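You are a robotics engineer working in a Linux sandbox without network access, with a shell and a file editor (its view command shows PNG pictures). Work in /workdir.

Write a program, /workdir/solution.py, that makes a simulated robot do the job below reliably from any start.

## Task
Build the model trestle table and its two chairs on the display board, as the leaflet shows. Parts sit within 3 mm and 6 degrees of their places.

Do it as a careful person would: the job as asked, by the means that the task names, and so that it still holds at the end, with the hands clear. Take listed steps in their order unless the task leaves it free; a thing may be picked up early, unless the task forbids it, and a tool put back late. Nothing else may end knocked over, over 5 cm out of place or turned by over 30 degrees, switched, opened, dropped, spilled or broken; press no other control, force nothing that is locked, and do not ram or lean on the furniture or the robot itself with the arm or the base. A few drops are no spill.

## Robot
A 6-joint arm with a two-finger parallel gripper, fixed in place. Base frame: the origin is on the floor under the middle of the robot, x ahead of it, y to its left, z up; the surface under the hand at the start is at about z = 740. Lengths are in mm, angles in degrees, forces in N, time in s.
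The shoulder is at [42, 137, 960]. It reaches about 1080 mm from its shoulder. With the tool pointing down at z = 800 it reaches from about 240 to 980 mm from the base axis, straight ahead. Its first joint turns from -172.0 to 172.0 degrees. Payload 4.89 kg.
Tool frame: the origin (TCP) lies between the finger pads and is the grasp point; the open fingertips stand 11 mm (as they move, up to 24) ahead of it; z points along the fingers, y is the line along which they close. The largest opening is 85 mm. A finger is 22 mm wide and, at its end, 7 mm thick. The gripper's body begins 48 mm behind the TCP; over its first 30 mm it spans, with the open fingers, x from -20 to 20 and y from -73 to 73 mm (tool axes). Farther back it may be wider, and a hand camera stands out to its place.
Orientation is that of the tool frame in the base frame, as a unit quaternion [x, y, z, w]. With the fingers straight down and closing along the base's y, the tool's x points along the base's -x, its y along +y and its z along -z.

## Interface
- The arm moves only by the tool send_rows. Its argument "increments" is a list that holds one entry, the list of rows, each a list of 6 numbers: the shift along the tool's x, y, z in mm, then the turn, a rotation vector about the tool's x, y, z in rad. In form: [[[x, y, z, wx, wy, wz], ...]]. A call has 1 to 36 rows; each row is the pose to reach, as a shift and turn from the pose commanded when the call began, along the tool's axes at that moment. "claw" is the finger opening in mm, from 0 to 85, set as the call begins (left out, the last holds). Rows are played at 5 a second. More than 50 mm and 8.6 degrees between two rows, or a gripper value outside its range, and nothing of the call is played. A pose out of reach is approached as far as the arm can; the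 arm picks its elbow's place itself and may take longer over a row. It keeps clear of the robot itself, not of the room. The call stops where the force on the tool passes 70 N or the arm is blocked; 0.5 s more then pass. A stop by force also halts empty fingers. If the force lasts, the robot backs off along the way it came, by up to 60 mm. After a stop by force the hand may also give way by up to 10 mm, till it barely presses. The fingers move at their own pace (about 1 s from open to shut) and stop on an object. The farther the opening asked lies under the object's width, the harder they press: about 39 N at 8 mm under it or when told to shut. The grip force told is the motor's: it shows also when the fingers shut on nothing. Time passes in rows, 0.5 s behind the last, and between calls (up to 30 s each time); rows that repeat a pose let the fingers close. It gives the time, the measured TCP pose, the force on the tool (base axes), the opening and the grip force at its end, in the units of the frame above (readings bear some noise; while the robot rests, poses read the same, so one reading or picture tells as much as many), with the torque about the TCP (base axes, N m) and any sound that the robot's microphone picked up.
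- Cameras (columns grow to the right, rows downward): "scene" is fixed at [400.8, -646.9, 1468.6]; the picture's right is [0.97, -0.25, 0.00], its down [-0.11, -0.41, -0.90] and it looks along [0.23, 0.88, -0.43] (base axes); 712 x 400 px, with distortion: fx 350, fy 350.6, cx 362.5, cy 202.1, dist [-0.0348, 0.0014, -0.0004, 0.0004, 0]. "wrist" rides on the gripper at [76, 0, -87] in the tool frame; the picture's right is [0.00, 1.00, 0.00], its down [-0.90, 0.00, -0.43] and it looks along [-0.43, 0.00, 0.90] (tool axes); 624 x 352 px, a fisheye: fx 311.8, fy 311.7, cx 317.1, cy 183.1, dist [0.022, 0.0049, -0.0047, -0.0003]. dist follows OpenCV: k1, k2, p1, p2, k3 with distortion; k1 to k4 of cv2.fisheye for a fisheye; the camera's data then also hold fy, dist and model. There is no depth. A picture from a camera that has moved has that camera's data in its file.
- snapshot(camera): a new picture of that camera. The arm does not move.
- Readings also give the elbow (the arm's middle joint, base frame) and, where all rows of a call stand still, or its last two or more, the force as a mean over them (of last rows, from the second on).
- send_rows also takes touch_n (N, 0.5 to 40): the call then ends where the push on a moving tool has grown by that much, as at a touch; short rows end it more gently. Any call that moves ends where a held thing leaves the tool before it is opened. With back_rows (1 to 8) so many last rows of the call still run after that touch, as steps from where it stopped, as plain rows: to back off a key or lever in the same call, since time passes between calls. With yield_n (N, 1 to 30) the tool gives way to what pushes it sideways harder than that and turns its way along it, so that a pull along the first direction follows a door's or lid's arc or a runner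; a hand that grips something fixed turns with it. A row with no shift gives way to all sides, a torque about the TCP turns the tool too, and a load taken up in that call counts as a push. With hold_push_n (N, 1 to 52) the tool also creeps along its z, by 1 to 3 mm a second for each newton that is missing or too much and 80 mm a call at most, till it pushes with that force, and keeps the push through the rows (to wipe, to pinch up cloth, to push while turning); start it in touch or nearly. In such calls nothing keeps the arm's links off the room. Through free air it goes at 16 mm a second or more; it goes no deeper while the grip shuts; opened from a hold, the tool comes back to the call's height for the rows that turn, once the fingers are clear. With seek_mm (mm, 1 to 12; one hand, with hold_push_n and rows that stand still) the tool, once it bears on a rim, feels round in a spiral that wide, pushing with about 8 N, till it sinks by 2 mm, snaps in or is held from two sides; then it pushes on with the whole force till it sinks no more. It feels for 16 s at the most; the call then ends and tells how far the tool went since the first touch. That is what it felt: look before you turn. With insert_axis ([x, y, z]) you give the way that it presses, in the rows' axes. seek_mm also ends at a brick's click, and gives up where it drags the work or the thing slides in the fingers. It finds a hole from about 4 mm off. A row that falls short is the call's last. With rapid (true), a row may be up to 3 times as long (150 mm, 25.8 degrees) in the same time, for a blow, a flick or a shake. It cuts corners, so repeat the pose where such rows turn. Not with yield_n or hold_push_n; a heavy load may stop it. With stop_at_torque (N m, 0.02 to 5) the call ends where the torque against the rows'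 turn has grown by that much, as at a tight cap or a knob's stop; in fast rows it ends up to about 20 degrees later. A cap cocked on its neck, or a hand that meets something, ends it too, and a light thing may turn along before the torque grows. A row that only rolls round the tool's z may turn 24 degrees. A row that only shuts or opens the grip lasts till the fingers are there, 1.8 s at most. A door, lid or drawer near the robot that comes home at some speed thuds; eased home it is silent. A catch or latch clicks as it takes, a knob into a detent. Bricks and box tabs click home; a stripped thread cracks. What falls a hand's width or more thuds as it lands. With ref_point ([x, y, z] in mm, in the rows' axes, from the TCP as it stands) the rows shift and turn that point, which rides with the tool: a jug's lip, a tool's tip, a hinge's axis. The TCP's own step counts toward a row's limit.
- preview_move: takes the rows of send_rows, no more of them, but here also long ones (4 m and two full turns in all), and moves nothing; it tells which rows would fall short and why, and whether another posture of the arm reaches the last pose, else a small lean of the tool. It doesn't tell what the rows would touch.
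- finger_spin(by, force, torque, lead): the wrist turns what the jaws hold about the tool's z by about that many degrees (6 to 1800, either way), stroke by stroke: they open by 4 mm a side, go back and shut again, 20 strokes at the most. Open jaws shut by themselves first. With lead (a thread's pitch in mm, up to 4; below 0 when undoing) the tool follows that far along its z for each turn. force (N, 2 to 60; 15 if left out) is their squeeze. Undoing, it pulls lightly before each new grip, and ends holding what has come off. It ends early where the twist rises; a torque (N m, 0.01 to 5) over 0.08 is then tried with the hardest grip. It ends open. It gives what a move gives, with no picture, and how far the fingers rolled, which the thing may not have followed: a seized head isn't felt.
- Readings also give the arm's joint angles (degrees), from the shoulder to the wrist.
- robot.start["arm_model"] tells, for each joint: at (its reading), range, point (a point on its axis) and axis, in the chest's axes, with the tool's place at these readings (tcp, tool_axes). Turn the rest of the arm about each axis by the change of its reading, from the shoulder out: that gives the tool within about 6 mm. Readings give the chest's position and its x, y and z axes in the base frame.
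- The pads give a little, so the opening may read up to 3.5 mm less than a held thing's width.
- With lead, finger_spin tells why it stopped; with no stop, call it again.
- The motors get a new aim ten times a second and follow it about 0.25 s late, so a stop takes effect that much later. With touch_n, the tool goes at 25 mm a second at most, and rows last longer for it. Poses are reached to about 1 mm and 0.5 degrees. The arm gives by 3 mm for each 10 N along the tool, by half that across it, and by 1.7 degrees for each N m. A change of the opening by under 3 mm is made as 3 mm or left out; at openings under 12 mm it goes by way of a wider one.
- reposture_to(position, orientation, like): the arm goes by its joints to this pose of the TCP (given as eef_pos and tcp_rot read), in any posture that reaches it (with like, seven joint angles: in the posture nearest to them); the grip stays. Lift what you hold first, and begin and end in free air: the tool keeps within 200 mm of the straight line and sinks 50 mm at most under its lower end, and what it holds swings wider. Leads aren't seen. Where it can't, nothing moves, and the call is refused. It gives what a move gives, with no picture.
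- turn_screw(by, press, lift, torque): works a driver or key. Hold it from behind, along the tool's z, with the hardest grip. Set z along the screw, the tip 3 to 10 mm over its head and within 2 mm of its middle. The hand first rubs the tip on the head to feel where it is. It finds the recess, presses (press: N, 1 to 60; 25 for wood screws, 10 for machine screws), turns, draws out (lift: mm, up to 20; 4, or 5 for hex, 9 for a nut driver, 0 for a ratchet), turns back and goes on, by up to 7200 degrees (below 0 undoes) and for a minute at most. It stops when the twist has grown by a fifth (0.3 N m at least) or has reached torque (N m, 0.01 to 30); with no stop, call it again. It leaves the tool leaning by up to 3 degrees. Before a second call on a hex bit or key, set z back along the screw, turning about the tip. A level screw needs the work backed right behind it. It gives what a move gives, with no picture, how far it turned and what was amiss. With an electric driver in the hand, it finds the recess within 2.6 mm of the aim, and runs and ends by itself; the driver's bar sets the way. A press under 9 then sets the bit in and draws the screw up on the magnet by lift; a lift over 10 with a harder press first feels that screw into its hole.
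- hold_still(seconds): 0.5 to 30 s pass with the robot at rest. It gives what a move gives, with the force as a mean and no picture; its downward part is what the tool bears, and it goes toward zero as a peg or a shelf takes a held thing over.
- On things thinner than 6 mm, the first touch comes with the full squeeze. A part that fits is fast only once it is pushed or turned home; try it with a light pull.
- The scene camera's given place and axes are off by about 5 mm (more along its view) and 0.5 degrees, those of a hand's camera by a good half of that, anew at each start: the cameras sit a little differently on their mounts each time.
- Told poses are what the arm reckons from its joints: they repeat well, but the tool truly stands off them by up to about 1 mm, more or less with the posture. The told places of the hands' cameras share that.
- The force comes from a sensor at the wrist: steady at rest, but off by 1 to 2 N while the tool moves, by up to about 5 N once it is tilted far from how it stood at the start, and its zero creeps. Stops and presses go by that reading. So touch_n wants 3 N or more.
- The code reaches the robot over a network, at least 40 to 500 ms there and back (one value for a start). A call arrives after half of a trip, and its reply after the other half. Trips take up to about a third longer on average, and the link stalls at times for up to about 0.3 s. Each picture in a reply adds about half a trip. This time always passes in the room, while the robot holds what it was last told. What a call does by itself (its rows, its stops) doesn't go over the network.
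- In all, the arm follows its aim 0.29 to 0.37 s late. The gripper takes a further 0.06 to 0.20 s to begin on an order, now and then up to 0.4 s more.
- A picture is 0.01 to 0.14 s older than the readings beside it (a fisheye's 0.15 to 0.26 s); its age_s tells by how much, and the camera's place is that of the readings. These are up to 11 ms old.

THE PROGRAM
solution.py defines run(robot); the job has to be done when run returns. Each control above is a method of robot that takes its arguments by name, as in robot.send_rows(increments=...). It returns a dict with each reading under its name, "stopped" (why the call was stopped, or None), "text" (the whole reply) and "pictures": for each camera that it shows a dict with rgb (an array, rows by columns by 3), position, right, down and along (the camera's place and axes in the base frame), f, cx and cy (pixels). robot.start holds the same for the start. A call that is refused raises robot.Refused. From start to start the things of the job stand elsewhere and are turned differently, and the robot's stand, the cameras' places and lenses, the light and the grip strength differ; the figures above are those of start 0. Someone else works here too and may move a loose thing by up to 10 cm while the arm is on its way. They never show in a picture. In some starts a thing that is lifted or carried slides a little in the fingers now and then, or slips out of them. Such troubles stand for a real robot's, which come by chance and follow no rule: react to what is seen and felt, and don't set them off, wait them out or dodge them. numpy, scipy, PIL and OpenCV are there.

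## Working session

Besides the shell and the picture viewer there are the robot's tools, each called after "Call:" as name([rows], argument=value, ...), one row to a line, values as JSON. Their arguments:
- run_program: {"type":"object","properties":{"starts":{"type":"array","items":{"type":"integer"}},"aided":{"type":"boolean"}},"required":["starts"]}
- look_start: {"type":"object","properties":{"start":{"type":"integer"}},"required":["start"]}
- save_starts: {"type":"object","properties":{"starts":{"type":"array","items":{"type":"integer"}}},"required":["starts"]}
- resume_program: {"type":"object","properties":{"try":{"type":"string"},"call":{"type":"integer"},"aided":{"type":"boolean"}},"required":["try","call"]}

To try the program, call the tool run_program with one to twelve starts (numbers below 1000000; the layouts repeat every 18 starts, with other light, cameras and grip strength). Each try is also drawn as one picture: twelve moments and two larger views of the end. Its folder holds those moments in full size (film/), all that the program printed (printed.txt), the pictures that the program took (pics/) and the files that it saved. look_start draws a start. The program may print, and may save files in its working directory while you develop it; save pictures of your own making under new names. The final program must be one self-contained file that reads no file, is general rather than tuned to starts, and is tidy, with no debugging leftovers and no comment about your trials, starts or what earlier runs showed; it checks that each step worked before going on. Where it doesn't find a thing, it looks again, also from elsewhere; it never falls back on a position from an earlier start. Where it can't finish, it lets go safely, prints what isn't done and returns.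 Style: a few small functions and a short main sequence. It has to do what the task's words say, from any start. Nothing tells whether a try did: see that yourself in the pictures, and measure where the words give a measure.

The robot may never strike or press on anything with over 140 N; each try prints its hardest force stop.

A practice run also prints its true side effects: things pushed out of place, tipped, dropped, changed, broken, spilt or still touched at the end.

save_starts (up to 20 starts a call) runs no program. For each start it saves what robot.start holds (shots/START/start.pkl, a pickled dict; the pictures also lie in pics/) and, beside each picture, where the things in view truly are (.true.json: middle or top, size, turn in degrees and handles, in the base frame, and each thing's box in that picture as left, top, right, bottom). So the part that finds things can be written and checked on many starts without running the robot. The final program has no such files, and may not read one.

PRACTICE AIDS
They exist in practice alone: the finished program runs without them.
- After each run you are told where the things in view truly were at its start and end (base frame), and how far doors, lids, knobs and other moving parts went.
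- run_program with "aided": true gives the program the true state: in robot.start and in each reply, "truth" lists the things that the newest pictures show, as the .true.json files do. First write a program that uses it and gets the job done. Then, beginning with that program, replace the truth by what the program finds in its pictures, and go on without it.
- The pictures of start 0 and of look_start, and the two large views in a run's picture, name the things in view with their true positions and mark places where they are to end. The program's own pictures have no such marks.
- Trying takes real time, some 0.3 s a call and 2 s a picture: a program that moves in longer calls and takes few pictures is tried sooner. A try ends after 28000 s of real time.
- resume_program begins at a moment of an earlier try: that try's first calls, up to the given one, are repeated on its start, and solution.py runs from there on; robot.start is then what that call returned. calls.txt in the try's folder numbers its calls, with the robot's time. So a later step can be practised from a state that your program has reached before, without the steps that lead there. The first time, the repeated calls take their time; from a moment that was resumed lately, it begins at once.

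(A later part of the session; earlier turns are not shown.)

View /tmp/o.png

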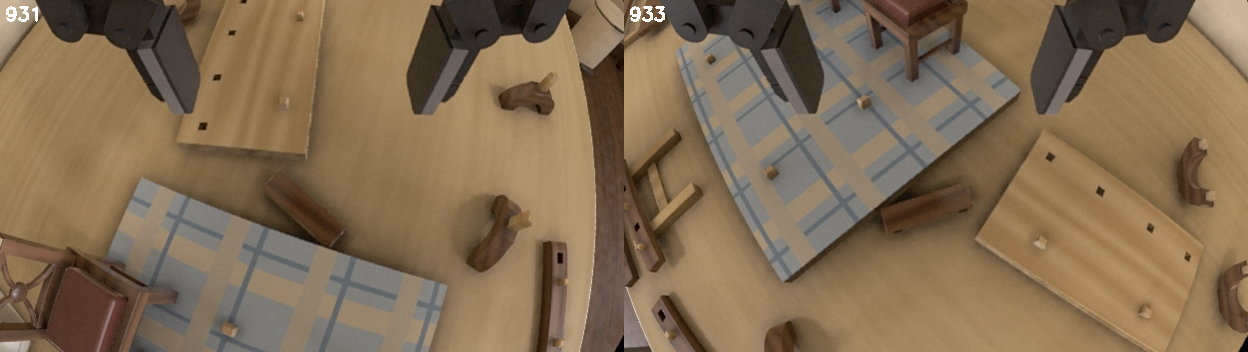

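```bash
cd /workdir && ls src dev && wc -l src/* && cat src/00_head.py src/10_geometry.py src/20_shapes.py src/30_kit.py
```

```text
dev:
all6.sh
cal18.pkl
data.py
dbg.py
e1.py
e2.py
e3.py
ed.py
exp_head.py
explore_head.py
geo.py
held.py
hist.py
inject.py
lg.sh
lib.py
m2.py
m3.py
m4.py
m5.py
measure.py
mk.py
notes.py
parts
pmodels.py
sheet.py
show_run.py
slide.py
slide.sh
slide2.py
slide2r.py
sp.py
stats.py
t1.py
t10.py
t11.py
t12.py
t13.py
t2.py
t20.py
t21.py
t22.py
t23.py
t24.py
t25.py
t26.py
t27.py
t28.py
t29.py
t3.py
t30.py
t31.py
t4.py
t5.py
t6.py
t7.py
t8.py
t9.py
truth.py

src:
00_head.py
10_geometry.py
20_shapes.py
30_kit.py
40_vision.py
50_arm.py
60_board.py
65_scene.py
67_stray.py
70_plan.py
80_hands.py
90_main.py
    5 src/00_head.py
   78 src/10_geometry.py
  103 src/20_shapes.py
  139 src/30_kit.py
  199 src/40_vision.py
  122 src/50_arm.py
   68 src/60_board.py
  296 src/65_scene.py
   72 src/67_stray.py
  249 src/70_plan.py
  284 src/80_hands.py
  128 src/90_main.py
 1743 total
"""Builds the model trestle table and its two chairs on the display board.

The wrist camera is calibrated on the board, and the parts are found by fitting their shapes to its
pictures. Each part is then gripped, measured in the fingers, lowered into its joint by touch and checked.
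"""
from dataclasses import dataclass, replace
from functools import cached_property, lru_cache
from itertools import chain, islice, product

import cv2
import numpy as np
from numpy.linalg import inv
from scipy.ndimage import gaussian_filter1d, map_coordinates
from scipy.spatial.transform import Rotation

X, Y, Z = np.eye(3)


class Trouble(Exception):
    """The job can't go on."""


# ---------------------------------------------------------------- poses (4 x 4, mm)

def shift(x=0.0, y=0.0, z=0.0):
    pose = np.eye(4)
    pose[:3, 3] = x, y, z
    return pose


def turn(axis, degrees):
    return twist(np.r_[0, 0, 0, np.radians(degrees) * np.asarray(axis)])


def twist(vector):
    """The pose for a shift and a rotation vector."""
    pose = shift(*vector[:3])
    pose[:3, :3] = cv2.Rodrigues(np.array(vector[3:], float))[0]
    return pose


def untwist(pose):
    return np.r_[pose[:3, 3], Rotation.from_matrix(pose[:3, :3]).as_rotvec()]


def apply(pose, points):
    return np.asarray(points, float) @ pose[:3, :3].T + pose[:3, 3]


def grid(low, high, cell, z=0.0):
    """Rows of points over a level rectangle."""
    x, y = np.meshgrid(np.arange(low[0], high[0], cell), np.arange(low[1], high[1], cell))
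    return np.stack([x, y, np.full(x.shape, z)], -1)


def unit(vectors):
    return vectors / (np.linalg.norm(vectors, axis=-1, keepdims=True) + 1e-12)


def gap(a, b):
    """Distance (mm) and angle (degrees) between two poses."""
    step = untwist(inv(a) @ b)
    return np.linalg.norm(step[:3]), np.degrees(np.linalg.norm(step[3:]))


def between(a, b, step):
    """Poses along the straight way from a to b, at most a step and 8 degrees apart; b is the last."""
    distance, angle = gap(a, b)
    count = max(1, int(np.ceil(max(distance / step, angle / 8))))
    return [a @ twist(untwist(inv(a) @ b) * (k + 1) / count) for k in range(count)]


def heading(vector):
    return np.degrees(np.arctan2(vector[1], vector[0]))


def tilt(pose):
    """How far the pose's z leans from the vertical (degrees)."""
    return np.degrees(np.arccos(np.clip(pose[2, 2], -1, 1)))


def wrap(degrees):
    return (degrees + 180) % 360 - 180


# ---------------------------------------------------------------- shapes

BENCH, WOOD, PALE, HOLE, CLOTH, LINE, SOCKET, RIM, HAND = range(9)
BRIGHTNESS = np.array([1.0, 0.45, 1.0, 0.12, 1.0, 0.65, 0.1, 0.25, np.nan])


def ring(x, y, z, wide, deep, sides=4):
    """The corners of a level rectangle, or of a regular polygon."""
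    angles = (np.arange(sides) + 0.5) * 2 * np.pi / sides
    reach = 0.5 / (np.cos(np.pi / 4) if sides == 4 else 1)
    return np.c_[x + wide * reach * np.cos(angles), y + deep * reach * np.sin(angles), np.full(sides, z)]


def block(x, y, z, wide, deep, high, tone=WOOD, sides=4, bevel=0.0):
    """A list of convex solids, each as two rings of corners and a tone; the top may be bevelled."""
    neck = ring(x, y, z + high - 1.5 * bevel, wide, deep, sides)
    solids = [(ring(x, y, z, wide, deep, sides), neck, tone)]
    if bevel:
        solids.append((neck, ring(x, y, z + high, wide - 2 * bevel, deep - 2 * bevel, sides), tone))
    return solids


def patch(x, y, z, wide, deep, tone=HOLE, sides=4):
    """A hole's mouth or a printed line on a level face."""
    return block(x, y, z - 0.02, wide, deep, 0.04, tone, sides)


def slab(outline, thick):
    """A convex outline in x and z, drawn out along y."""
    x, z = np.transpose(outline)
    return [(np.c_[x, 0 * x - thick / 2, z], np.c_[x, 0 * x + thick / 2, z], WOOD)]


def arch(z, inner, outer, thick, way):
    """Half a ring about height z; it bulges upward (way 1) or downward (way -1)."""
    rays = [np.array([np.cos(a), way * np.sin(a)]) for a in np.linspace(0, np.pi, 11)]
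    return [solid for a, b in zip(rays, rays[1:])
            for solid in slab(np.array([a * inner, a * outer, b * outer, b * inner]) + [0, z], thick)]


class Shape:
    """A union of convex solids, with points spread along their edges."""

    def __init__(self, solids, pitch=2.0):
        self.tones = np.array([tone for _, _, tone in solids])
        self.corners = np.vstack([np.vstack(solid[:2]) for solid in solids])
        self.low, self.high = self.corners.min(0), self.corners.max(0)
        self.middle = (self.low + self.high) / 2
        self.rings = [np.vstack(solid[:2]) for solid in solids]
        self.planes = np.tile([0.0, 0, 0, 1e3], (len(solids), 2 + max(len(s[0]) for s in solids), 1))
        marks = []
        for planes, (a, b, _) in zip(self.planes, solids):
            a2, b2, centre = np.roll(a, -1, 0), np.roll(b, -1, 0), (a + b).mean(0) / 2
            normals = unit(np.vstack([np.cross(a2 - a, b - a), np.cross(a[1] - a[0], a[2] - a[0]),
                                      np.cross(b[1] - b[0], b[2] - b[0])]))
            anchors = np.vstack([a, a[0], b[0]])
            normals *= np.sign(np.sum(normals * (anchors - centre), 1))[:, None]
            planes[:len(normals)] = np.c_[normals, np.sum(normals * anchors, 1)]
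            for i in range(len(a)):
                edges = [(a[i], a2[i], normals[i], normals[-2]), (b[i], b2[i], normals[i], normals[-1]),
                         (a[i], b[i], normals[i], normals[(i - 1) % len(a)])]
                for p, q, left, right in edges if abs(a - b).max() > 0.1 else [(a[i], a2[i], *normals[-2:])]:
                    length = np.linalg.norm(q - p)
                    count = int(length / max(pitch, length / 40) + 0.5)
                    marks += [(p + (q - p) * (k + 1) / (count + 1), (q - p) / length, left, right) for k in range(count)]
        self.points, self.tangents, self.left, self.right = np.transpose(marks, (1, 0, 2))
        self.hubs = np.array([r.mean(0) for r in self.rings])
        self.radii = np.array([np.linalg.norm(r - hub, axis=1).max() for r, hub in zip(self.rings, self.hubs)])

    def distance(self, points):
        """About how far the points lie outside each solid (below zero: inside)."""
        return (np.einsum('spk,nk->nsp', self.planes[..., :3], points) - self.planes[..., 3]).max(2)

    def cast(self, eye, rays):
        """Range, tone and face normal of what each ray from the eye meets first."""
        depth, tone, normal = np.full(len(rays), np.inf), np.full(len(rays), BENCH), np.zeros((len(rays), 3))
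        hubs = self.hubs - eye
        ray, solid = np.nonzero(np.sum(hubs ** 2, 1) - np.maximum(rays @ hubs.T, 0) ** 2 < self.radii ** 2)
        planes = self.planes[solid]
        slope = np.einsum('npk,nk->np', planes[..., :3], rays[ray]) + 1e-12
        meet = (self.planes[..., 3] - self.planes[..., :3] @ eye)[solid] / slope
        enters = np.where(slope < 0, meet, -np.inf)
        enter, leave = enters.max(1), np.where(slope > 0, meet, np.inf).min(1)
        hits = np.nonzero((enter < leave) & (leave > 0))[0]
        hits = hits[np.argsort(-enter[hits])]
        depth[ray[hits]], tone[ray[hits]] = enter[hits], self.tones[solid[hits]]
        normal[ray[hits]] = planes[hits, enters[hits].argmax(1), :3]
        return depth, tone, normal


def cast(bodies, eye, rays):
    """Like Shape.cast, for a list of (shape, pose)."""
    depth, tone, normal = np.full(len(rays), np.inf), np.full(len(rays), BENCH), np.zeros((len(rays), 3))
    for shape, pose in bodies:
        hub = apply(pose, shape.middle) - eye
        near = np.nonzero(hub @ hub - np.maximum(rays @ hub, 0) ** 2 < np.sum((shape.high - shape.middle) ** 2))[0]
        if len(near):
            d, t, n = shape.cast(apply(inv(pose), eye), rays[near] @ pose[:3, :3])
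            first = d < depth[near]
            depth[near[first]], tone[near[first]], normal[near[first]] = d[first], t[first], n[first] @ pose[:3, :3].T
    return depth, tone, normal


# ---------------------------------------------------------------- the kit (origin under each part's middle)

BOTH = (-1, 1)
DECK = 13.8             # the board's thickness
TABLE_Y = -31.6         # the table's long axis on the board; the chairs stand toward +y


def board_shape():
    solids = block(0, 0, 0, 290.2, 220.2, DECK, RIM) + patch(0, 0, DECK, 290.2, 220.2, CLOTH)
    for k in range(-2, 2):
        solids += patch(0, 11.5 + 57.2 * k, DECK + 0.03, 288, 3.4, LINE)
    for k in range(-2, 3):
        for y0, y1 in ((-109, -93), (-78, -36), (-21, 21), (37, 78), (94, 109)):
            solids += patch(13.05 + 58 * k, (y0 + y1) / 2, DECK + 0.03, 3.4, y1 - y0, LINE)
    for side in BOTH:
        solids += [s for x in (34.5, 81.5) for y in (52.4, 95.9) for s in patch(side * x, y, DECK + 0.06, 7.2, 7.2, SOCKET)]
        solids += [s for y in BOTH for s in block(side * 78, TABLE_Y + 42.2 * y, DECK, 6.2, 6.2, 8.5, PALE)]
    return Shape(solids, pitch=3)


def frame_shape():
    solids = block(0, 0, 46.2, 55.4, 53.4, 7.3) + block(0, -24.4, 53.5, 55.4, 4.6, 3.5) + block(0, 20.45, 53.5, 55.4, 12.5, 3.5)
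    for side in BOTH:
        solids += block(side * 24.95, -3.95, 53.5, 5.5, 36.5, 3.5) + patch(side * 22.5, 21.15, 57, 5.8, 5.8)
        solids += block(side * 23.5, -0.65, 20.3, 3, 43.6, 3)
        solids += block(side * 23.5, -22.4, 0, 7, 7, 46.3) + block(side * 23.5, 21.1, 0, 7, 7, 46.3)
    return Shape(solids)


def seat_shape():
    rings = [ring(0, 0, z, 42.6 - 2 * inset, 34.6 - 2 * inset) for z, inset in ((0, 2), (2, 0), (11.8, 0), (13.8, 2))]
    return Shape([(a, b, WOOD) for a, b in zip(rings, rings[1:])])


def splat_shape():
    solids = block(0, 0, 53.2, 45, 4.5, 4.3) + block(0, 0, 16.2, 45, 4.5, 4.3) + block(0, 0, 33, 8, 5, 8)
    for side in BOTH:
        solids += block(side * 22.5, 0, 0, 5.2, 5.2, 8, PALE) + block(side * 22.5, 0, 8, 6.75, 6.65, 49.5)
        solids += block(side * 22.5, 0, 57.5, 5.2, 5.2, 7.5, PALE, bevel=1)
    return Shape(solids)


def holes(xs, z, wide, deep, sides=4):
    return [solid for x in xs for solid in patch(x, 0, z, wide, deep, sides=sides)]


def foot_shape():
    solids = slab([(-55.8, 0), (55.8, 0), (55.8, 8.6), (52.4, 12), (-52.4, 12), (-55.8, 8.6)], 17.4)
    for side in BOTH:
        solids += patch(side * 42.2, 0, 12, 6.7, 6.7) + patch(side * 42.2, 0, 0, 6.7, 6.7)
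        solids += block(side * 23, 0, 12, 6.2, 6.2, 8, PALE, bevel=1)
    return Shape(solids)


def lower_shape():
    return Shape(arch(0, 16.4, 29.7, 13.7, 1) + block(0, 0, 20, 20, 13.7, 9.8) + block(0, 0, 29.8, 8.2, 6.2, 22, PALE, bevel=1))


def upper_shape():
    tenons = [s for side in BOTH for s in block(side * 23, 0, 29.7, 6.1, 6.1, 8, PALE, bevel=1)]
    return Shape(arch(29.7, 16.2, 29.8, 13.7, -1) + block(0, 0, 0, 21, 13.7, 8) + tenons)


def bearer_shape():
    dowels = [s for k in (-1, 0, 1) for s in block(k * 46.2, 0, 8.9, 5.4, 5.4, 8.2, PALE, 8, bevel=1.2)]
    return Shape(block(0, 0, 0, 127.8, 15.9, 8.9) + dowels + holes((-23, 23), 8.9, 6.5, 6.5) + holes((-23, 23), 0, 6.5, 6.5))


def bar_shape(length, width, hole, sides):
    return Shape(block(0, 0, 0, length, width, 8.9) + holes((-78, 78), 8.9, *hole, sides))


BOARD = board_shape()
LEAFLET = Shape([s for k in range(9) for s in block(0, 100 + 4 * k, 30 * k, 430, 200 - 21 * k, 30, CLOTH)], pitch=20)
SHAPES = {
    'frame': frame_shape(),
    'seat': seat_shape(),
    'splat': splat_shape(),
    'crest': Shape(block(0, 0, 0, 58.4, 10.3, 16.3) + holes((-22.5, 22.5), 0, 5.8, 5.8)),
    'foot': foot_shape(),
    'lower': lower_shape(),
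    'stretcher': bar_shape(207.2, 17.8, (6.6, 8.6), 4),
    'upper': upper_shape(),
    'bearer': bearer_shape(),
    'plank': bar_shape(260, 44.4, (5.8, 5.8), 8),
}

# The ways in which each kind can lie, with how unusual they are.
UPRIGHT, UPSIDE_DOWN = [(np.eye(4), 0.0)], [(turn(X, 180), 0.15)]
ON_SIDE, ON_PEGS = ([(turn(X, angle * side), oddness) for side in BOTH] for angle, oddness in ((90, 0.1), (129, 0.2)))
RESTS = {
    'frame': UPRIGHT + ON_SIDE + UPSIDE_DOWN + [(turn(Y, 90 * side), 0.1) for side in BOTH],
    'seat': UPRIGHT,
    'splat': UPRIGHT + ON_SIDE,
    'crest': UPRIGHT + ON_SIDE + UPSIDE_DOWN,
    'foot': UPRIGHT + ON_SIDE + ON_PEGS,
    'lower': UPRIGHT + ON_SIDE,
    'stretcher': UPRIGHT + ON_SIDE[:1],
    'upper': UPRIGHT + ON_SIDE + UPSIDE_DOWN + [(turn(Y, 16 * side), 0.1) for side in BOTH],
    'bearer': UPRIGHT + ON_SIDE + ON_PEGS,
    'plank': UPRIGHT,
}
LEVELS = {kind: (0, 4) if kind == 'splat' else (0, 12) for kind in SHAPES}     # on the bench, or in a jig or rack
# Turns that leave a part's outline much the same, so that only its holes and pegs tell them apart.
LOOKALIKES = {kind: [shift(z=z) @ turn(axis, angle) @ shift(z=-z) for angle in angles] for kind, axis, z, angles in (
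    ('frame', Z, 0, (90, 180, 270)), ('seat', Z, 0, (90,)), ('crest', X, 8.15, (90, 180, 270)),
    ('foot', X, 6, (90, 180, 270)), ('bearer', X, 4.45, (90, 180, 270)), ('upper', Y, 29.7, (-12, 12)))}
BARS = ('foot', 'stretcher', 'bearer')
TWO_FACED = ('seat', 'stretcher', 'plank')      # these are the same either side up
# Set down tipped like this, at a cost, a part that stands on its side falls upright or at least flat.
TIPPED = {kind: [(turn(X, 48 * side), 8) for side in BOTH] for kind in BARS + ('plank',)}
TIPPED.update(seat=[(turn(axis, 48 * side), 8) for axis in (X, Y) for side in BOTH],
              splat=[(turn(X, 42 * way) @ turn(Y, 90 * side), 15) for way in BOTH for side in BOTH])
COUNTS = {kind: {'stretcher': 1, 'plank': 3}.get(kind, 2) for kind in SHAPES}

# How far each kind sinks over its pegs, or into its holes.
SINK = {'frame': 5.0, 'seat': 3.5, 'splat': 8.0, 'crest': 7.5, 'foot': 8.5,
        'lower': 8.0, 'stretcher': 22.0, 'upper': 13.6, 'bearer': 8.0, 'plank': 8.5}


def along(stations, z, deep, high):
    return [(1, (x, 0, z), (24, deep, high), abs(x) / 20) for x in np.unique(np.outer(stations, BOTH))]


# Boxes by which each kind can be gripped: the axis along which the fingers close, middle, size and a cost.
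HANDLES = {
    'frame': [(0, (0, 0, 51.6), (55.4, 53.4, 10.8), 0), (1, (0, 0, 51.6), (55.4, 53.4, 10.8), 0.7)],
    'seat': [(0, (0, 0, 7), (43, 35, 11), 0.3), (1, (0, 0, 7), (43, 35, 11), 0), (2, (0, 0, 6.9), (39, 31, 13.8), 1)],
    'splat': [(0, (0, 0, 43), (51.8, 6.6, 29), 0)] + [(1, (22.5 * side, 0, 33), (6.7, 6.6, 49), 5) for side in BOTH],
    'crest': [(0, (0, 0, 8.2), (58.4, 10.3, 16.3), 0), (1, (0, 0, 8.2), (30, 10.3, 16.3), 1)],
    'foot': along((0, 12, 24, 36), 6, 17.4, 12) + [(2, (0, 0, 6), (16, 17.4, 12), 1)],
    'lower': [(1, (0, 0, 23), (24, 13.7, 13.4), 0), (0, (0, 0, 42), (8.2, 6.2, 18), 2), (0, (0, 0, 4), (59.2, 13.7, 8), 2)],
    'stretcher': along((0, 15, 30, 45), 4.45, 17.8, 8.9) + [(2, (0, 0, 4.45), (24, 17.8, 8.9), 1)],
    'upper': [(1, (0, 0, 8), (30, 13.7, 16), 0), (0, (0, 0, 25), (59.4, 13.7, 9.4), 1), (2, (0, 0, 8.9), (20, 13.7, 17.8), 2)],
    'bearer': along((0, 12, 24, 36, 48), 4.45, 15.9, 8.9) + [(2, (23 * side, 0, 4.45), (16, 15.9, 8.9), 1) for side in BOTH],
    'plank': along((0, 20, 40, 60, 80, 100), 4.45, 44.4, 8.9) + [(2, (0, 0, 4.45), (24, 44.4, 8.9), 1)],
}
```

```bash
cd /workdir && cat src/40_vision.py src/50_arm.py
```

```text
# ---------------------------------------------------------------- pictures and edge fitting

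MOUNT = shift(76.5, 0, -86.55) @ turn(Y, -25.48) @ turn(Z, 90)   # the wrist camera in the tool frame


def tip_reach(opening):
    """How far the fingertips stand ahead of the TCP."""
    return 24.5 - 57 + np.sqrt(57 ** 2 - (opening / 2 - 5) ** 2)


@lru_cache(maxsize=None)
def hand_shape(opening):
    """The fingers with their links, then the gripper's body, the camera and the wrist, in the tool frame."""
    tip, solids = tip_reach(opening), []
    for side in (-1, 1):
        rings = [ring(0, side * (opening / 2 + out), tip - back, wide, deep) for out, back, wide, deep in
                 ((3.8, 0, 22, 7.6), (5, 20, 22, 10), (7.5, 37, 24, 15), (10, 37, 39, 20), (16, 46, 39, 32), (17, 56, 39, 32))]
        rings.append(ring(0, side * 38, -85, 39, 68))
        solids += [(rings[k + 1], rings[k], HAND) for k in (0, 1, 3, 4, 5)]
    solids += block(0, 0, -80, 42, 90, 30, HAND) + block(0, 0, -300, 92, 92, 222, HAND, 8)
    solids += block(82, 0, -126, 44, 46, 48, HAND) + block(52, 0, -150, 50, 20, 45, HAND) + block(-45, 0, -130, 30, 46, 48, HAND)
    return Shape(solids + block(0, 0, -300, 124, 124, 115, HAND, 8), pitch=3.5)


class Camera:
    """What is learnt about the wrist camera: its error on its mount, and the bench's colour as it shows it."""

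    def __init__(self):
        self.correction, self.tint = np.eye(4), np.array([0.26, -0.42])


class View:
    """A picture from the wrist camera."""

    def __init__(self, picture, opening, camera):
        self.camera, self.wood, self.rgb = camera, None, picture['rgb'].astype(np.float32)
        self.grey = self.rgb @ np.float32([0.45, 0.45, 0.1])
        self.focal = np.array([picture['f'], picture['fy']])
        self.centre = np.array([picture['cx'], picture['cy']])
        self.dist = np.array(picture['dist'])
        self.told = shift(*picture['position'])
        axes = np.stack([picture['right'], picture['down'], picture['along']], 1)
        self.told[:3, :3] = Rotation.from_matrix(axes).as_matrix()
        self.tool, self.fix = self.told @ inv(MOUNT), np.eye(4)
        self.clear = 1 - self.cover([apply(self.tool, corners) for corners in hand_shape(round(opening)).rings[:10]])
        self.clear = cv2.erode(self.clear, np.ones((7, 7)), borderValue=0)

    @property
    def pose(self):
        return self.fix @ self.told @ self.camera.correction

    @property
    def eye(self):
        return self.pose[:3, 3]

    @cached_property
    def paleness(self):
        """Brightness, weighted so that the dark red wood stands out from shadows on the bench."""
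        return self.rgb @ np.float32([-2, 1 + 2 * np.exp(self.camera.tint[0]), 0])

    @cached_property
    def hues(self):
        """How much redder and how much bluer than green each pixel is."""
        logs = np.log(cv2.GaussianBlur(self.rgb, (0, 0), 0.7) + 4)
        return logs[..., ::2] - logs[..., 1:2]

    @cached_property
    def roughness(self):
        """The contrast round each pixel."""
        logs = np.log(cv2.GaussianBlur(self.grey, (0, 0), 1) + 8)
        return cv2.dilate(cv2.morphologyEx(logs, cv2.MORPH_GRADIENT, np.ones((5, 5))), np.ones((7, 7)))

    def cover(self, solids):
        """The pixels covered by convex solids, given by their corners."""
        mask = np.zeros(self.grey.shape, np.uint8)
        for corners in solids:
            lines = corners[:, None, None] + np.linspace(0, 1, 5)[:, None] * (corners - corners[:, None])[:, :, None]
            cv2.fillConvexPoly(mask, cv2.convexHull(np.int32(self.pixels(lines.reshape(-1, 3)))), 1)
        return mask

    def lens(self, local):
        """The pixels of points in the camera's frame."""
        radius = np.hypot(local[..., 0], local[..., 1]) + 1e-9
        angle = np.minimum(np.arctan2(radius, local[..., 2]), 1.5)
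        bent = angle * (1 + angle ** 2 * np.polyval(self.dist[::-1], angle ** 2))
        return self.centre + self.focal * local[..., :2] * (bent / radius)[..., None]

    def pixels(self, points):
        return self.lens(apply(inv(self.pose), points))

    def sample(self, image, points):
        """The values of an image at a list or a grid of points."""
        pixels = self.pixels(points if np.ndim(points) == 3 else np.reshape(points, (1, -1, 3))).astype(np.float32)
        if not pixels.size:
            return np.zeros((0, *image.shape[2:]))
        return cv2.remap(image, pixels, None, cv2.INTER_LINEAR).reshape(np.shape(points)[:-1] + image.shape[2:])

    def sees(self, points):
        """Whether these points are in the picture and clear of the fingers."""
        return self.sample(self.clear, points) > 0


class Edges:
    """Where a shape's edges should show in a view, and how strong an edge the picture has near each."""
    STEP = 0.5

    def __init__(self, view, shape, pose, others, reach):
        points, tangents = apply(pose, shape.points), shape.tangents @ pose[:3, :3].T
        sight = shape.points - apply(inv(pose), view.eye)
        left, right = np.sum(sight * shape.left, 1) < 0, np.sum(sight * shape.right, 1) < 0
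        sharp = np.sum(shape.left * shape.right, 1) < 0.75
        keep = np.nonzero(((left != right) | (left & sharp)) & view.sees(points))[0]
        sight = points[keep] - view.eye
        distance = np.linalg.norm(sight, axis=1)
        across = unit(np.cross(tangents[keep], sight))
        wide = distance / view.focal[0] * 2.0
        offsets = np.stack([-wide, 0 * wide - 0.1, 0 * wide + 0.1, wide])[..., None]
        hits = cast([(shape, pose)] + others, view.eye, unit(sight + offsets * across).reshape(-1, 3))
        depth, tone, normal = (a.reshape(4, len(keep), *a.shape[1:]) for a in hits)
        depth = np.minimum(depth, 1e4)
        step = np.log(BRIGHTNESS[tone[2]] / BRIGHTNESS[tone[1]])
        crease = (tone[1] == WOOD) & (tone[2] == WOOD) & (
            (np.sum(normal[1] * normal[2], 1) < 0.5) | (abs(depth[1] - depth[2]) > 4))
        crease &= (np.sum(normal[0] * normal[1], 1) > 0.9) & (np.sum(normal[2] * normal[3], 1) > 0.9)
        crease |= (tone[1:3].min(0) == BENCH) & (tone[1:3].max(0) == PALE)
        good = ((abs(step) > 0.3) | crease) & (depth[1:3].max(0) > distance - 0.6)
        good &= (tone[0] == tone[1]) & (tone[2] == tone[3])
        self.index = keep[good]
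        self.view, self.points, self.tones = view, shape.points[self.index], tone[1:3, good].T
        self.sign = np.where(crease, 0, np.sign(step))[good]
        self.trust = np.where(crease[good] | (self.tones == HOLE).any(1), 0.3, 1.0)
        self.origin = view.pixels(points[self.index])
        self.along = unit(view.pixels(points[self.index] + 0.1 * tangents[self.index]) - self.origin)
        self.normal = self.along[:, ::-1] * [1, -1]
        self.normal *= np.sign(np.sum(self.normal * (
            view.pixels(points[self.index] + 0.1 * across[good]) - self.origin), 1))[:, None]
        self.search(reach)

    def search(self, reach):
        """Find the few strongest edges of the right sense on each point's normal."""
        steps = np.arange(-reach - 2, reach + 2.01, self.STEP)
        grid = (self.origin[:, None, None] + steps[:, None, None] * self.normal[:, None, None]
                + np.array([-1, 0, 1])[:, None] * self.along[:, None, None])
        grey, pale = (map_coordinates(image, [grid[..., 1], grid[..., 0]], order=1, mode='nearest').mean(2)
                      for image in (self.view.grey, self.view.paleness))
        outline = (self.tones == WOOD).any(1) & (self.trust == 1)
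        profile = np.where(outline[:, None], 0.7 * pale, grey)
        slope = gaussian_filter1d(profile, 1.4, order=1, mode='nearest') / self.STEP
        slope = np.where(self.sign[:, None] == 0, abs(slope), slope * self.sign[:, None])
        before, at, after = slope[:, 1:-3], slope[:, 2:-2], slope[:, 3:-1]
        peaks = np.where((at > before) & (at >= after) & (at > 0), at, 0)
        fine = steps[2:-2] + self.STEP * 0.5 * (after - before) / np.maximum(2 * at - before - after, 1e-6)
        level = gaussian_filter1d(grey, 3.0, mode='nearest')[:, 2:-2] + 15
        best = np.argsort(-peaks, 1)[:, :4]
        self.offsets = np.take_along_axis(np.where(peaks > 0, fine, 0), best, 1)
        contrast = np.take_along_axis(peaks / level, best, 1)
        self.strength = contrast ** 2 / (contrast ** 2 + 0.06 ** 2)

    def moved(self, local):
        """How far the points have moved along their normals, with the shape at this pose to the camera."""
        return np.sum((self.view.lens(apply(local, self.points)) - self.origin) * self.normal, 1)

    def match(self, local, spread):
        """The miss (px) and weight of each point against its likeliest edge."""
        miss = self.offsets - self.moved(local)[:, None]
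        weight = self.strength / (1 + (miss / spread) ** 2) ** 2
        best = weight.argmax(1)[:, None]
        return np.take_along_axis(miss, best, 1)[:, 0], np.take_along_axis(weight, best, 1)[:, 0] * self.trust


def solve(edges, locals_of, start, slack, spreads):
    """Robust least squares: the parameters, loosely held at zero, that put the edges on the pictures."""
    values = np.array(start, float)
    for spread in spreads:
        now = locals_of(values)
        miss, weight = np.hstack([e.match(local, spread) for e, local in zip(edges, now)])
        base = np.hstack([e.moved(local) for e, local in zip(edges, now)])
        slopes = np.stack([np.hstack([e.moved(local) for e, local in zip(edges, locals_of(values + step))]) - base
                           for step in np.eye(len(values)) * 1e-4], 1) / 1e-4
        weight = weight / (1 + spread ** 2)
        stiffness = slopes.T @ (slopes * weight[:, None]) + np.diag(slack ** -2.0)
        values += np.linalg.solve(stiffness, slopes.T @ (weight * miss) - values / slack ** 2)
    return values


def refine(shape, pose, views, slack, others=(), reaches=(8, 3), frame=None):
    """Fit a pose to the views. slack: how far it may shift (mm) and turn (degrees) along the frame's axes."""
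    frame = shift(*apply(pose, shape.middle)) if frame is None else frame
    slack, rest = np.array(slack) * np.repeat([1, np.pi / 180], 3), inv(frame) @ pose
    cameras, values = [inv(view.pose) @ frame for view in views], np.zeros(6)
    for reach in reaches:
        edges = [Edges(view, shape, frame @ twist(values) @ rest, list(others), reach) for view in views]
        values = solve(edges, lambda v: [camera @ twist(v) @ rest for camera in cameras], values, slack,
                       np.geomspace(0.6 * reach, 0.25 * reach, 4))
    pose = frame @ twist(values) @ rest
    weights = np.hstack([e.match(inv(e.view.pose) @ pose, 1.5)[1] for e in edges])
    return pose, weights.sum() / (sum(e.trust.sum() for e in edges) + 5)


# ---------------------------------------------------------------- the arm

SHOULDER = np.array([60.0, 0.0, 960.0])   # where the first two joint axes cross
BENCH_Z = 740.0


def pointing(point, yaw, lean=0.0):
    """The tool pointing down, its camera on the near side of the heading yaw, its fingers leaning along it."""
    return shift(*point) @ turn(Z, yaw) @ turn(Y, 180 - lean)


def bearing(point):
    return heading(np.asarray(point)[:2] - SHOULDER[:2])


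def wrist_links(tools):
    """The wrist's centre, counted from the shoulder, and the ways along the two links that lead to it."""
    wrist = tools[..., :3, 3] - 242 * tools[..., :3, 2] - SHOULDER
    swing = np.arctan2(wrist[..., 1], wrist[..., 0]) - np.arcsin(np.minimum(1, 134 / np.hypot(wrist[..., 0], wrist[..., 1])))
    side = np.stack([-np.sin(swing), np.cos(swing), 0 * swing], -1)
    return wrist, unit(np.cross(tools[..., :3, 2], side)), side


def posture(tools):
    """How far the forearm's end is from the shoulder (mm) and how far the last joint is rolled (degrees)."""
    wrist, link, side = wrist_links(tools)
    roll = np.arctan2(np.sum(link * tools[..., :3, 1], -1), -np.sum(link * tools[..., :3, 0], -1))
    return np.linalg.norm(wrist - 134 * side - 100 * link, axis=-1), np.degrees(roll)


def forearm(tool):
    """Points on the underside of the wrist's joints and of the forearm's end."""
    wrist, link, side = wrist_links(tool)
    hubs = SHOULDER + wrist - np.array([(-20, 0), (40, 0), (100, -20), (100, 25), (100, 70), (100, 115), (100, 150)]) @ [link, side]
    return (hubs[:, None] + np.vstack([ring(0, 0, -48, 30, 30, 8), ring(0, 0, -25, 88, 88, 8)])).reshape(-1, 3)


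def reachable(tool, limit=808.0):
    stretch, roll = posture(tool)
    return 300 < stretch < limit and abs(roll) < 150


class Arm:
    """Moves the tool through poses in the base frame and keeps the latest readings."""

    def __init__(self, robot):
        self.robot, self.camera, self.offset = robot, Camera(), np.zeros(3)
        self.read(robot.start)

    def read(self, reply):
        self.reply = reply
        self.pose = shift(*reply['eef_pos'] + self.offset)
        self.pose[:3, :3] = Rotation.from_quat(reply['tcp_rot']).as_matrix()
        self.force, self.width, self.stopped = np.array(reply['wrist_force']), reply['width'], reply['stopped']

    def move(self, *poses, step=40.0, rest=0, **options):
        """Go through the poses in straight lines; tells whether it went all the way."""
        path = [pose for a, b in zip((self.pose, *poses), poses) for pose in between(a, b, step)] + [poses[-1]] * rest
        for first in range(0, len(path), 36):
            rows = [untwist(inv(self.pose) @ pose).tolist() for pose in path[first:first + 36]]
            self.read(self.robot.send_rows(increments=[rows], **options))
            if self.stopped:
                break
        return not self.stopped

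    def nudge(self, offset, step=40.0, rest=0, **options):
        """Shift by so much (base axes) from the pose last commanded."""
        count = max(1, int(np.ceil(np.linalg.norm(offset) / step)))
        row = np.r_[np.asarray(offset) @ self.pose[:3, :3], 0, 0, 0]
        rows = [(row * min(k + 1, count) / count).tolist() for k in range(count + rest)]
        self.read(self.robot.send_rows(increments=[rows], **options))

    def grip(self, opening):
        self.nudge([0, 0, 0], claw=float(opening))

    def travel(self, goal, height, opening=None):
        """Rise to the height, cross over and come down to the goal."""
        rise, fall = (withdrawn(pose, min(pose[2, 3] + 50, height)) for pose in (self.pose, goal))
        way = crossing(self.pose, goal, height)
        if opening and abs(opening - self.width) > 3:
            return self.move(rise, way[0]) and self.move(*way, way[-1], fall, goal, rest=2, claw=float(opening))
        return self.move(rise, way[0], *way, way[-1], fall, goal, rest=2)

    def look(self):
        """Take a picture; it also tells the tool's pose more finely than the readings do."""
        view = View(self.robot.snapshot(camera='wrist')['pictures']['wrist'], self.width, self.camera)
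        self.offset = self.offset + view.tool[:3, 3] - self.pose[:3, 3]
        self.pose = view.tool
        return view


def withdrawn(tool, height):
    """The pose lifted to at least this height, and drawn in as far as the arm needs for that."""
    tool = shift(z=max(0, height - tool[2, 3])) @ tool
    inward = shift(*-4 * unit((tool[:3, 3] - SHOULDER) * [1, 1, 0]))
    for _ in range(80):
        if posture(tool)[0] > 812:
            tool = inward @ tool
    return tool


def crossing(start, goal, height):
    """The way at this height from over one pose to over another, with the wrist turning the free way round."""
    ends = [withdrawn(pose, height) for pose in (start, goal)]
    rolls = [posture(pose)[1] for pose in ends]
    if abs(rolls[0] - rolls[1]) > 120:
        middle = (ends[0][:3, 3] + ends[1][:3, 3]) / 2
        ends.insert(1, withdrawn(pointing(middle, bearing(middle) - 12 - np.mean(rolls)), height))
    return ends[:1] + [withdrawn(pose, 0) for a, b in zip(ends, ends[1:]) for pose in between(a, b, 39)]


def vantage(target, yaw, distance, lean=-12.0):
    """A tool pose that has the target in clear sight, as steeply from above as the arm's reach allows."""
    sight = apply(MOUNT, distance * unit(np.array([0, -0.14, 1])))
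    swing = wrap(yaw - bearing(target))
    for k in range(24):
        tool = pointing(target, yaw - (swing - np.clip(swing, -25, 25)) * min(1, k / 12), lean + 2.5 * k) @ shift(*-sight)
        if reachable(tool):
            break
    return withdrawn(tool, 0)
```

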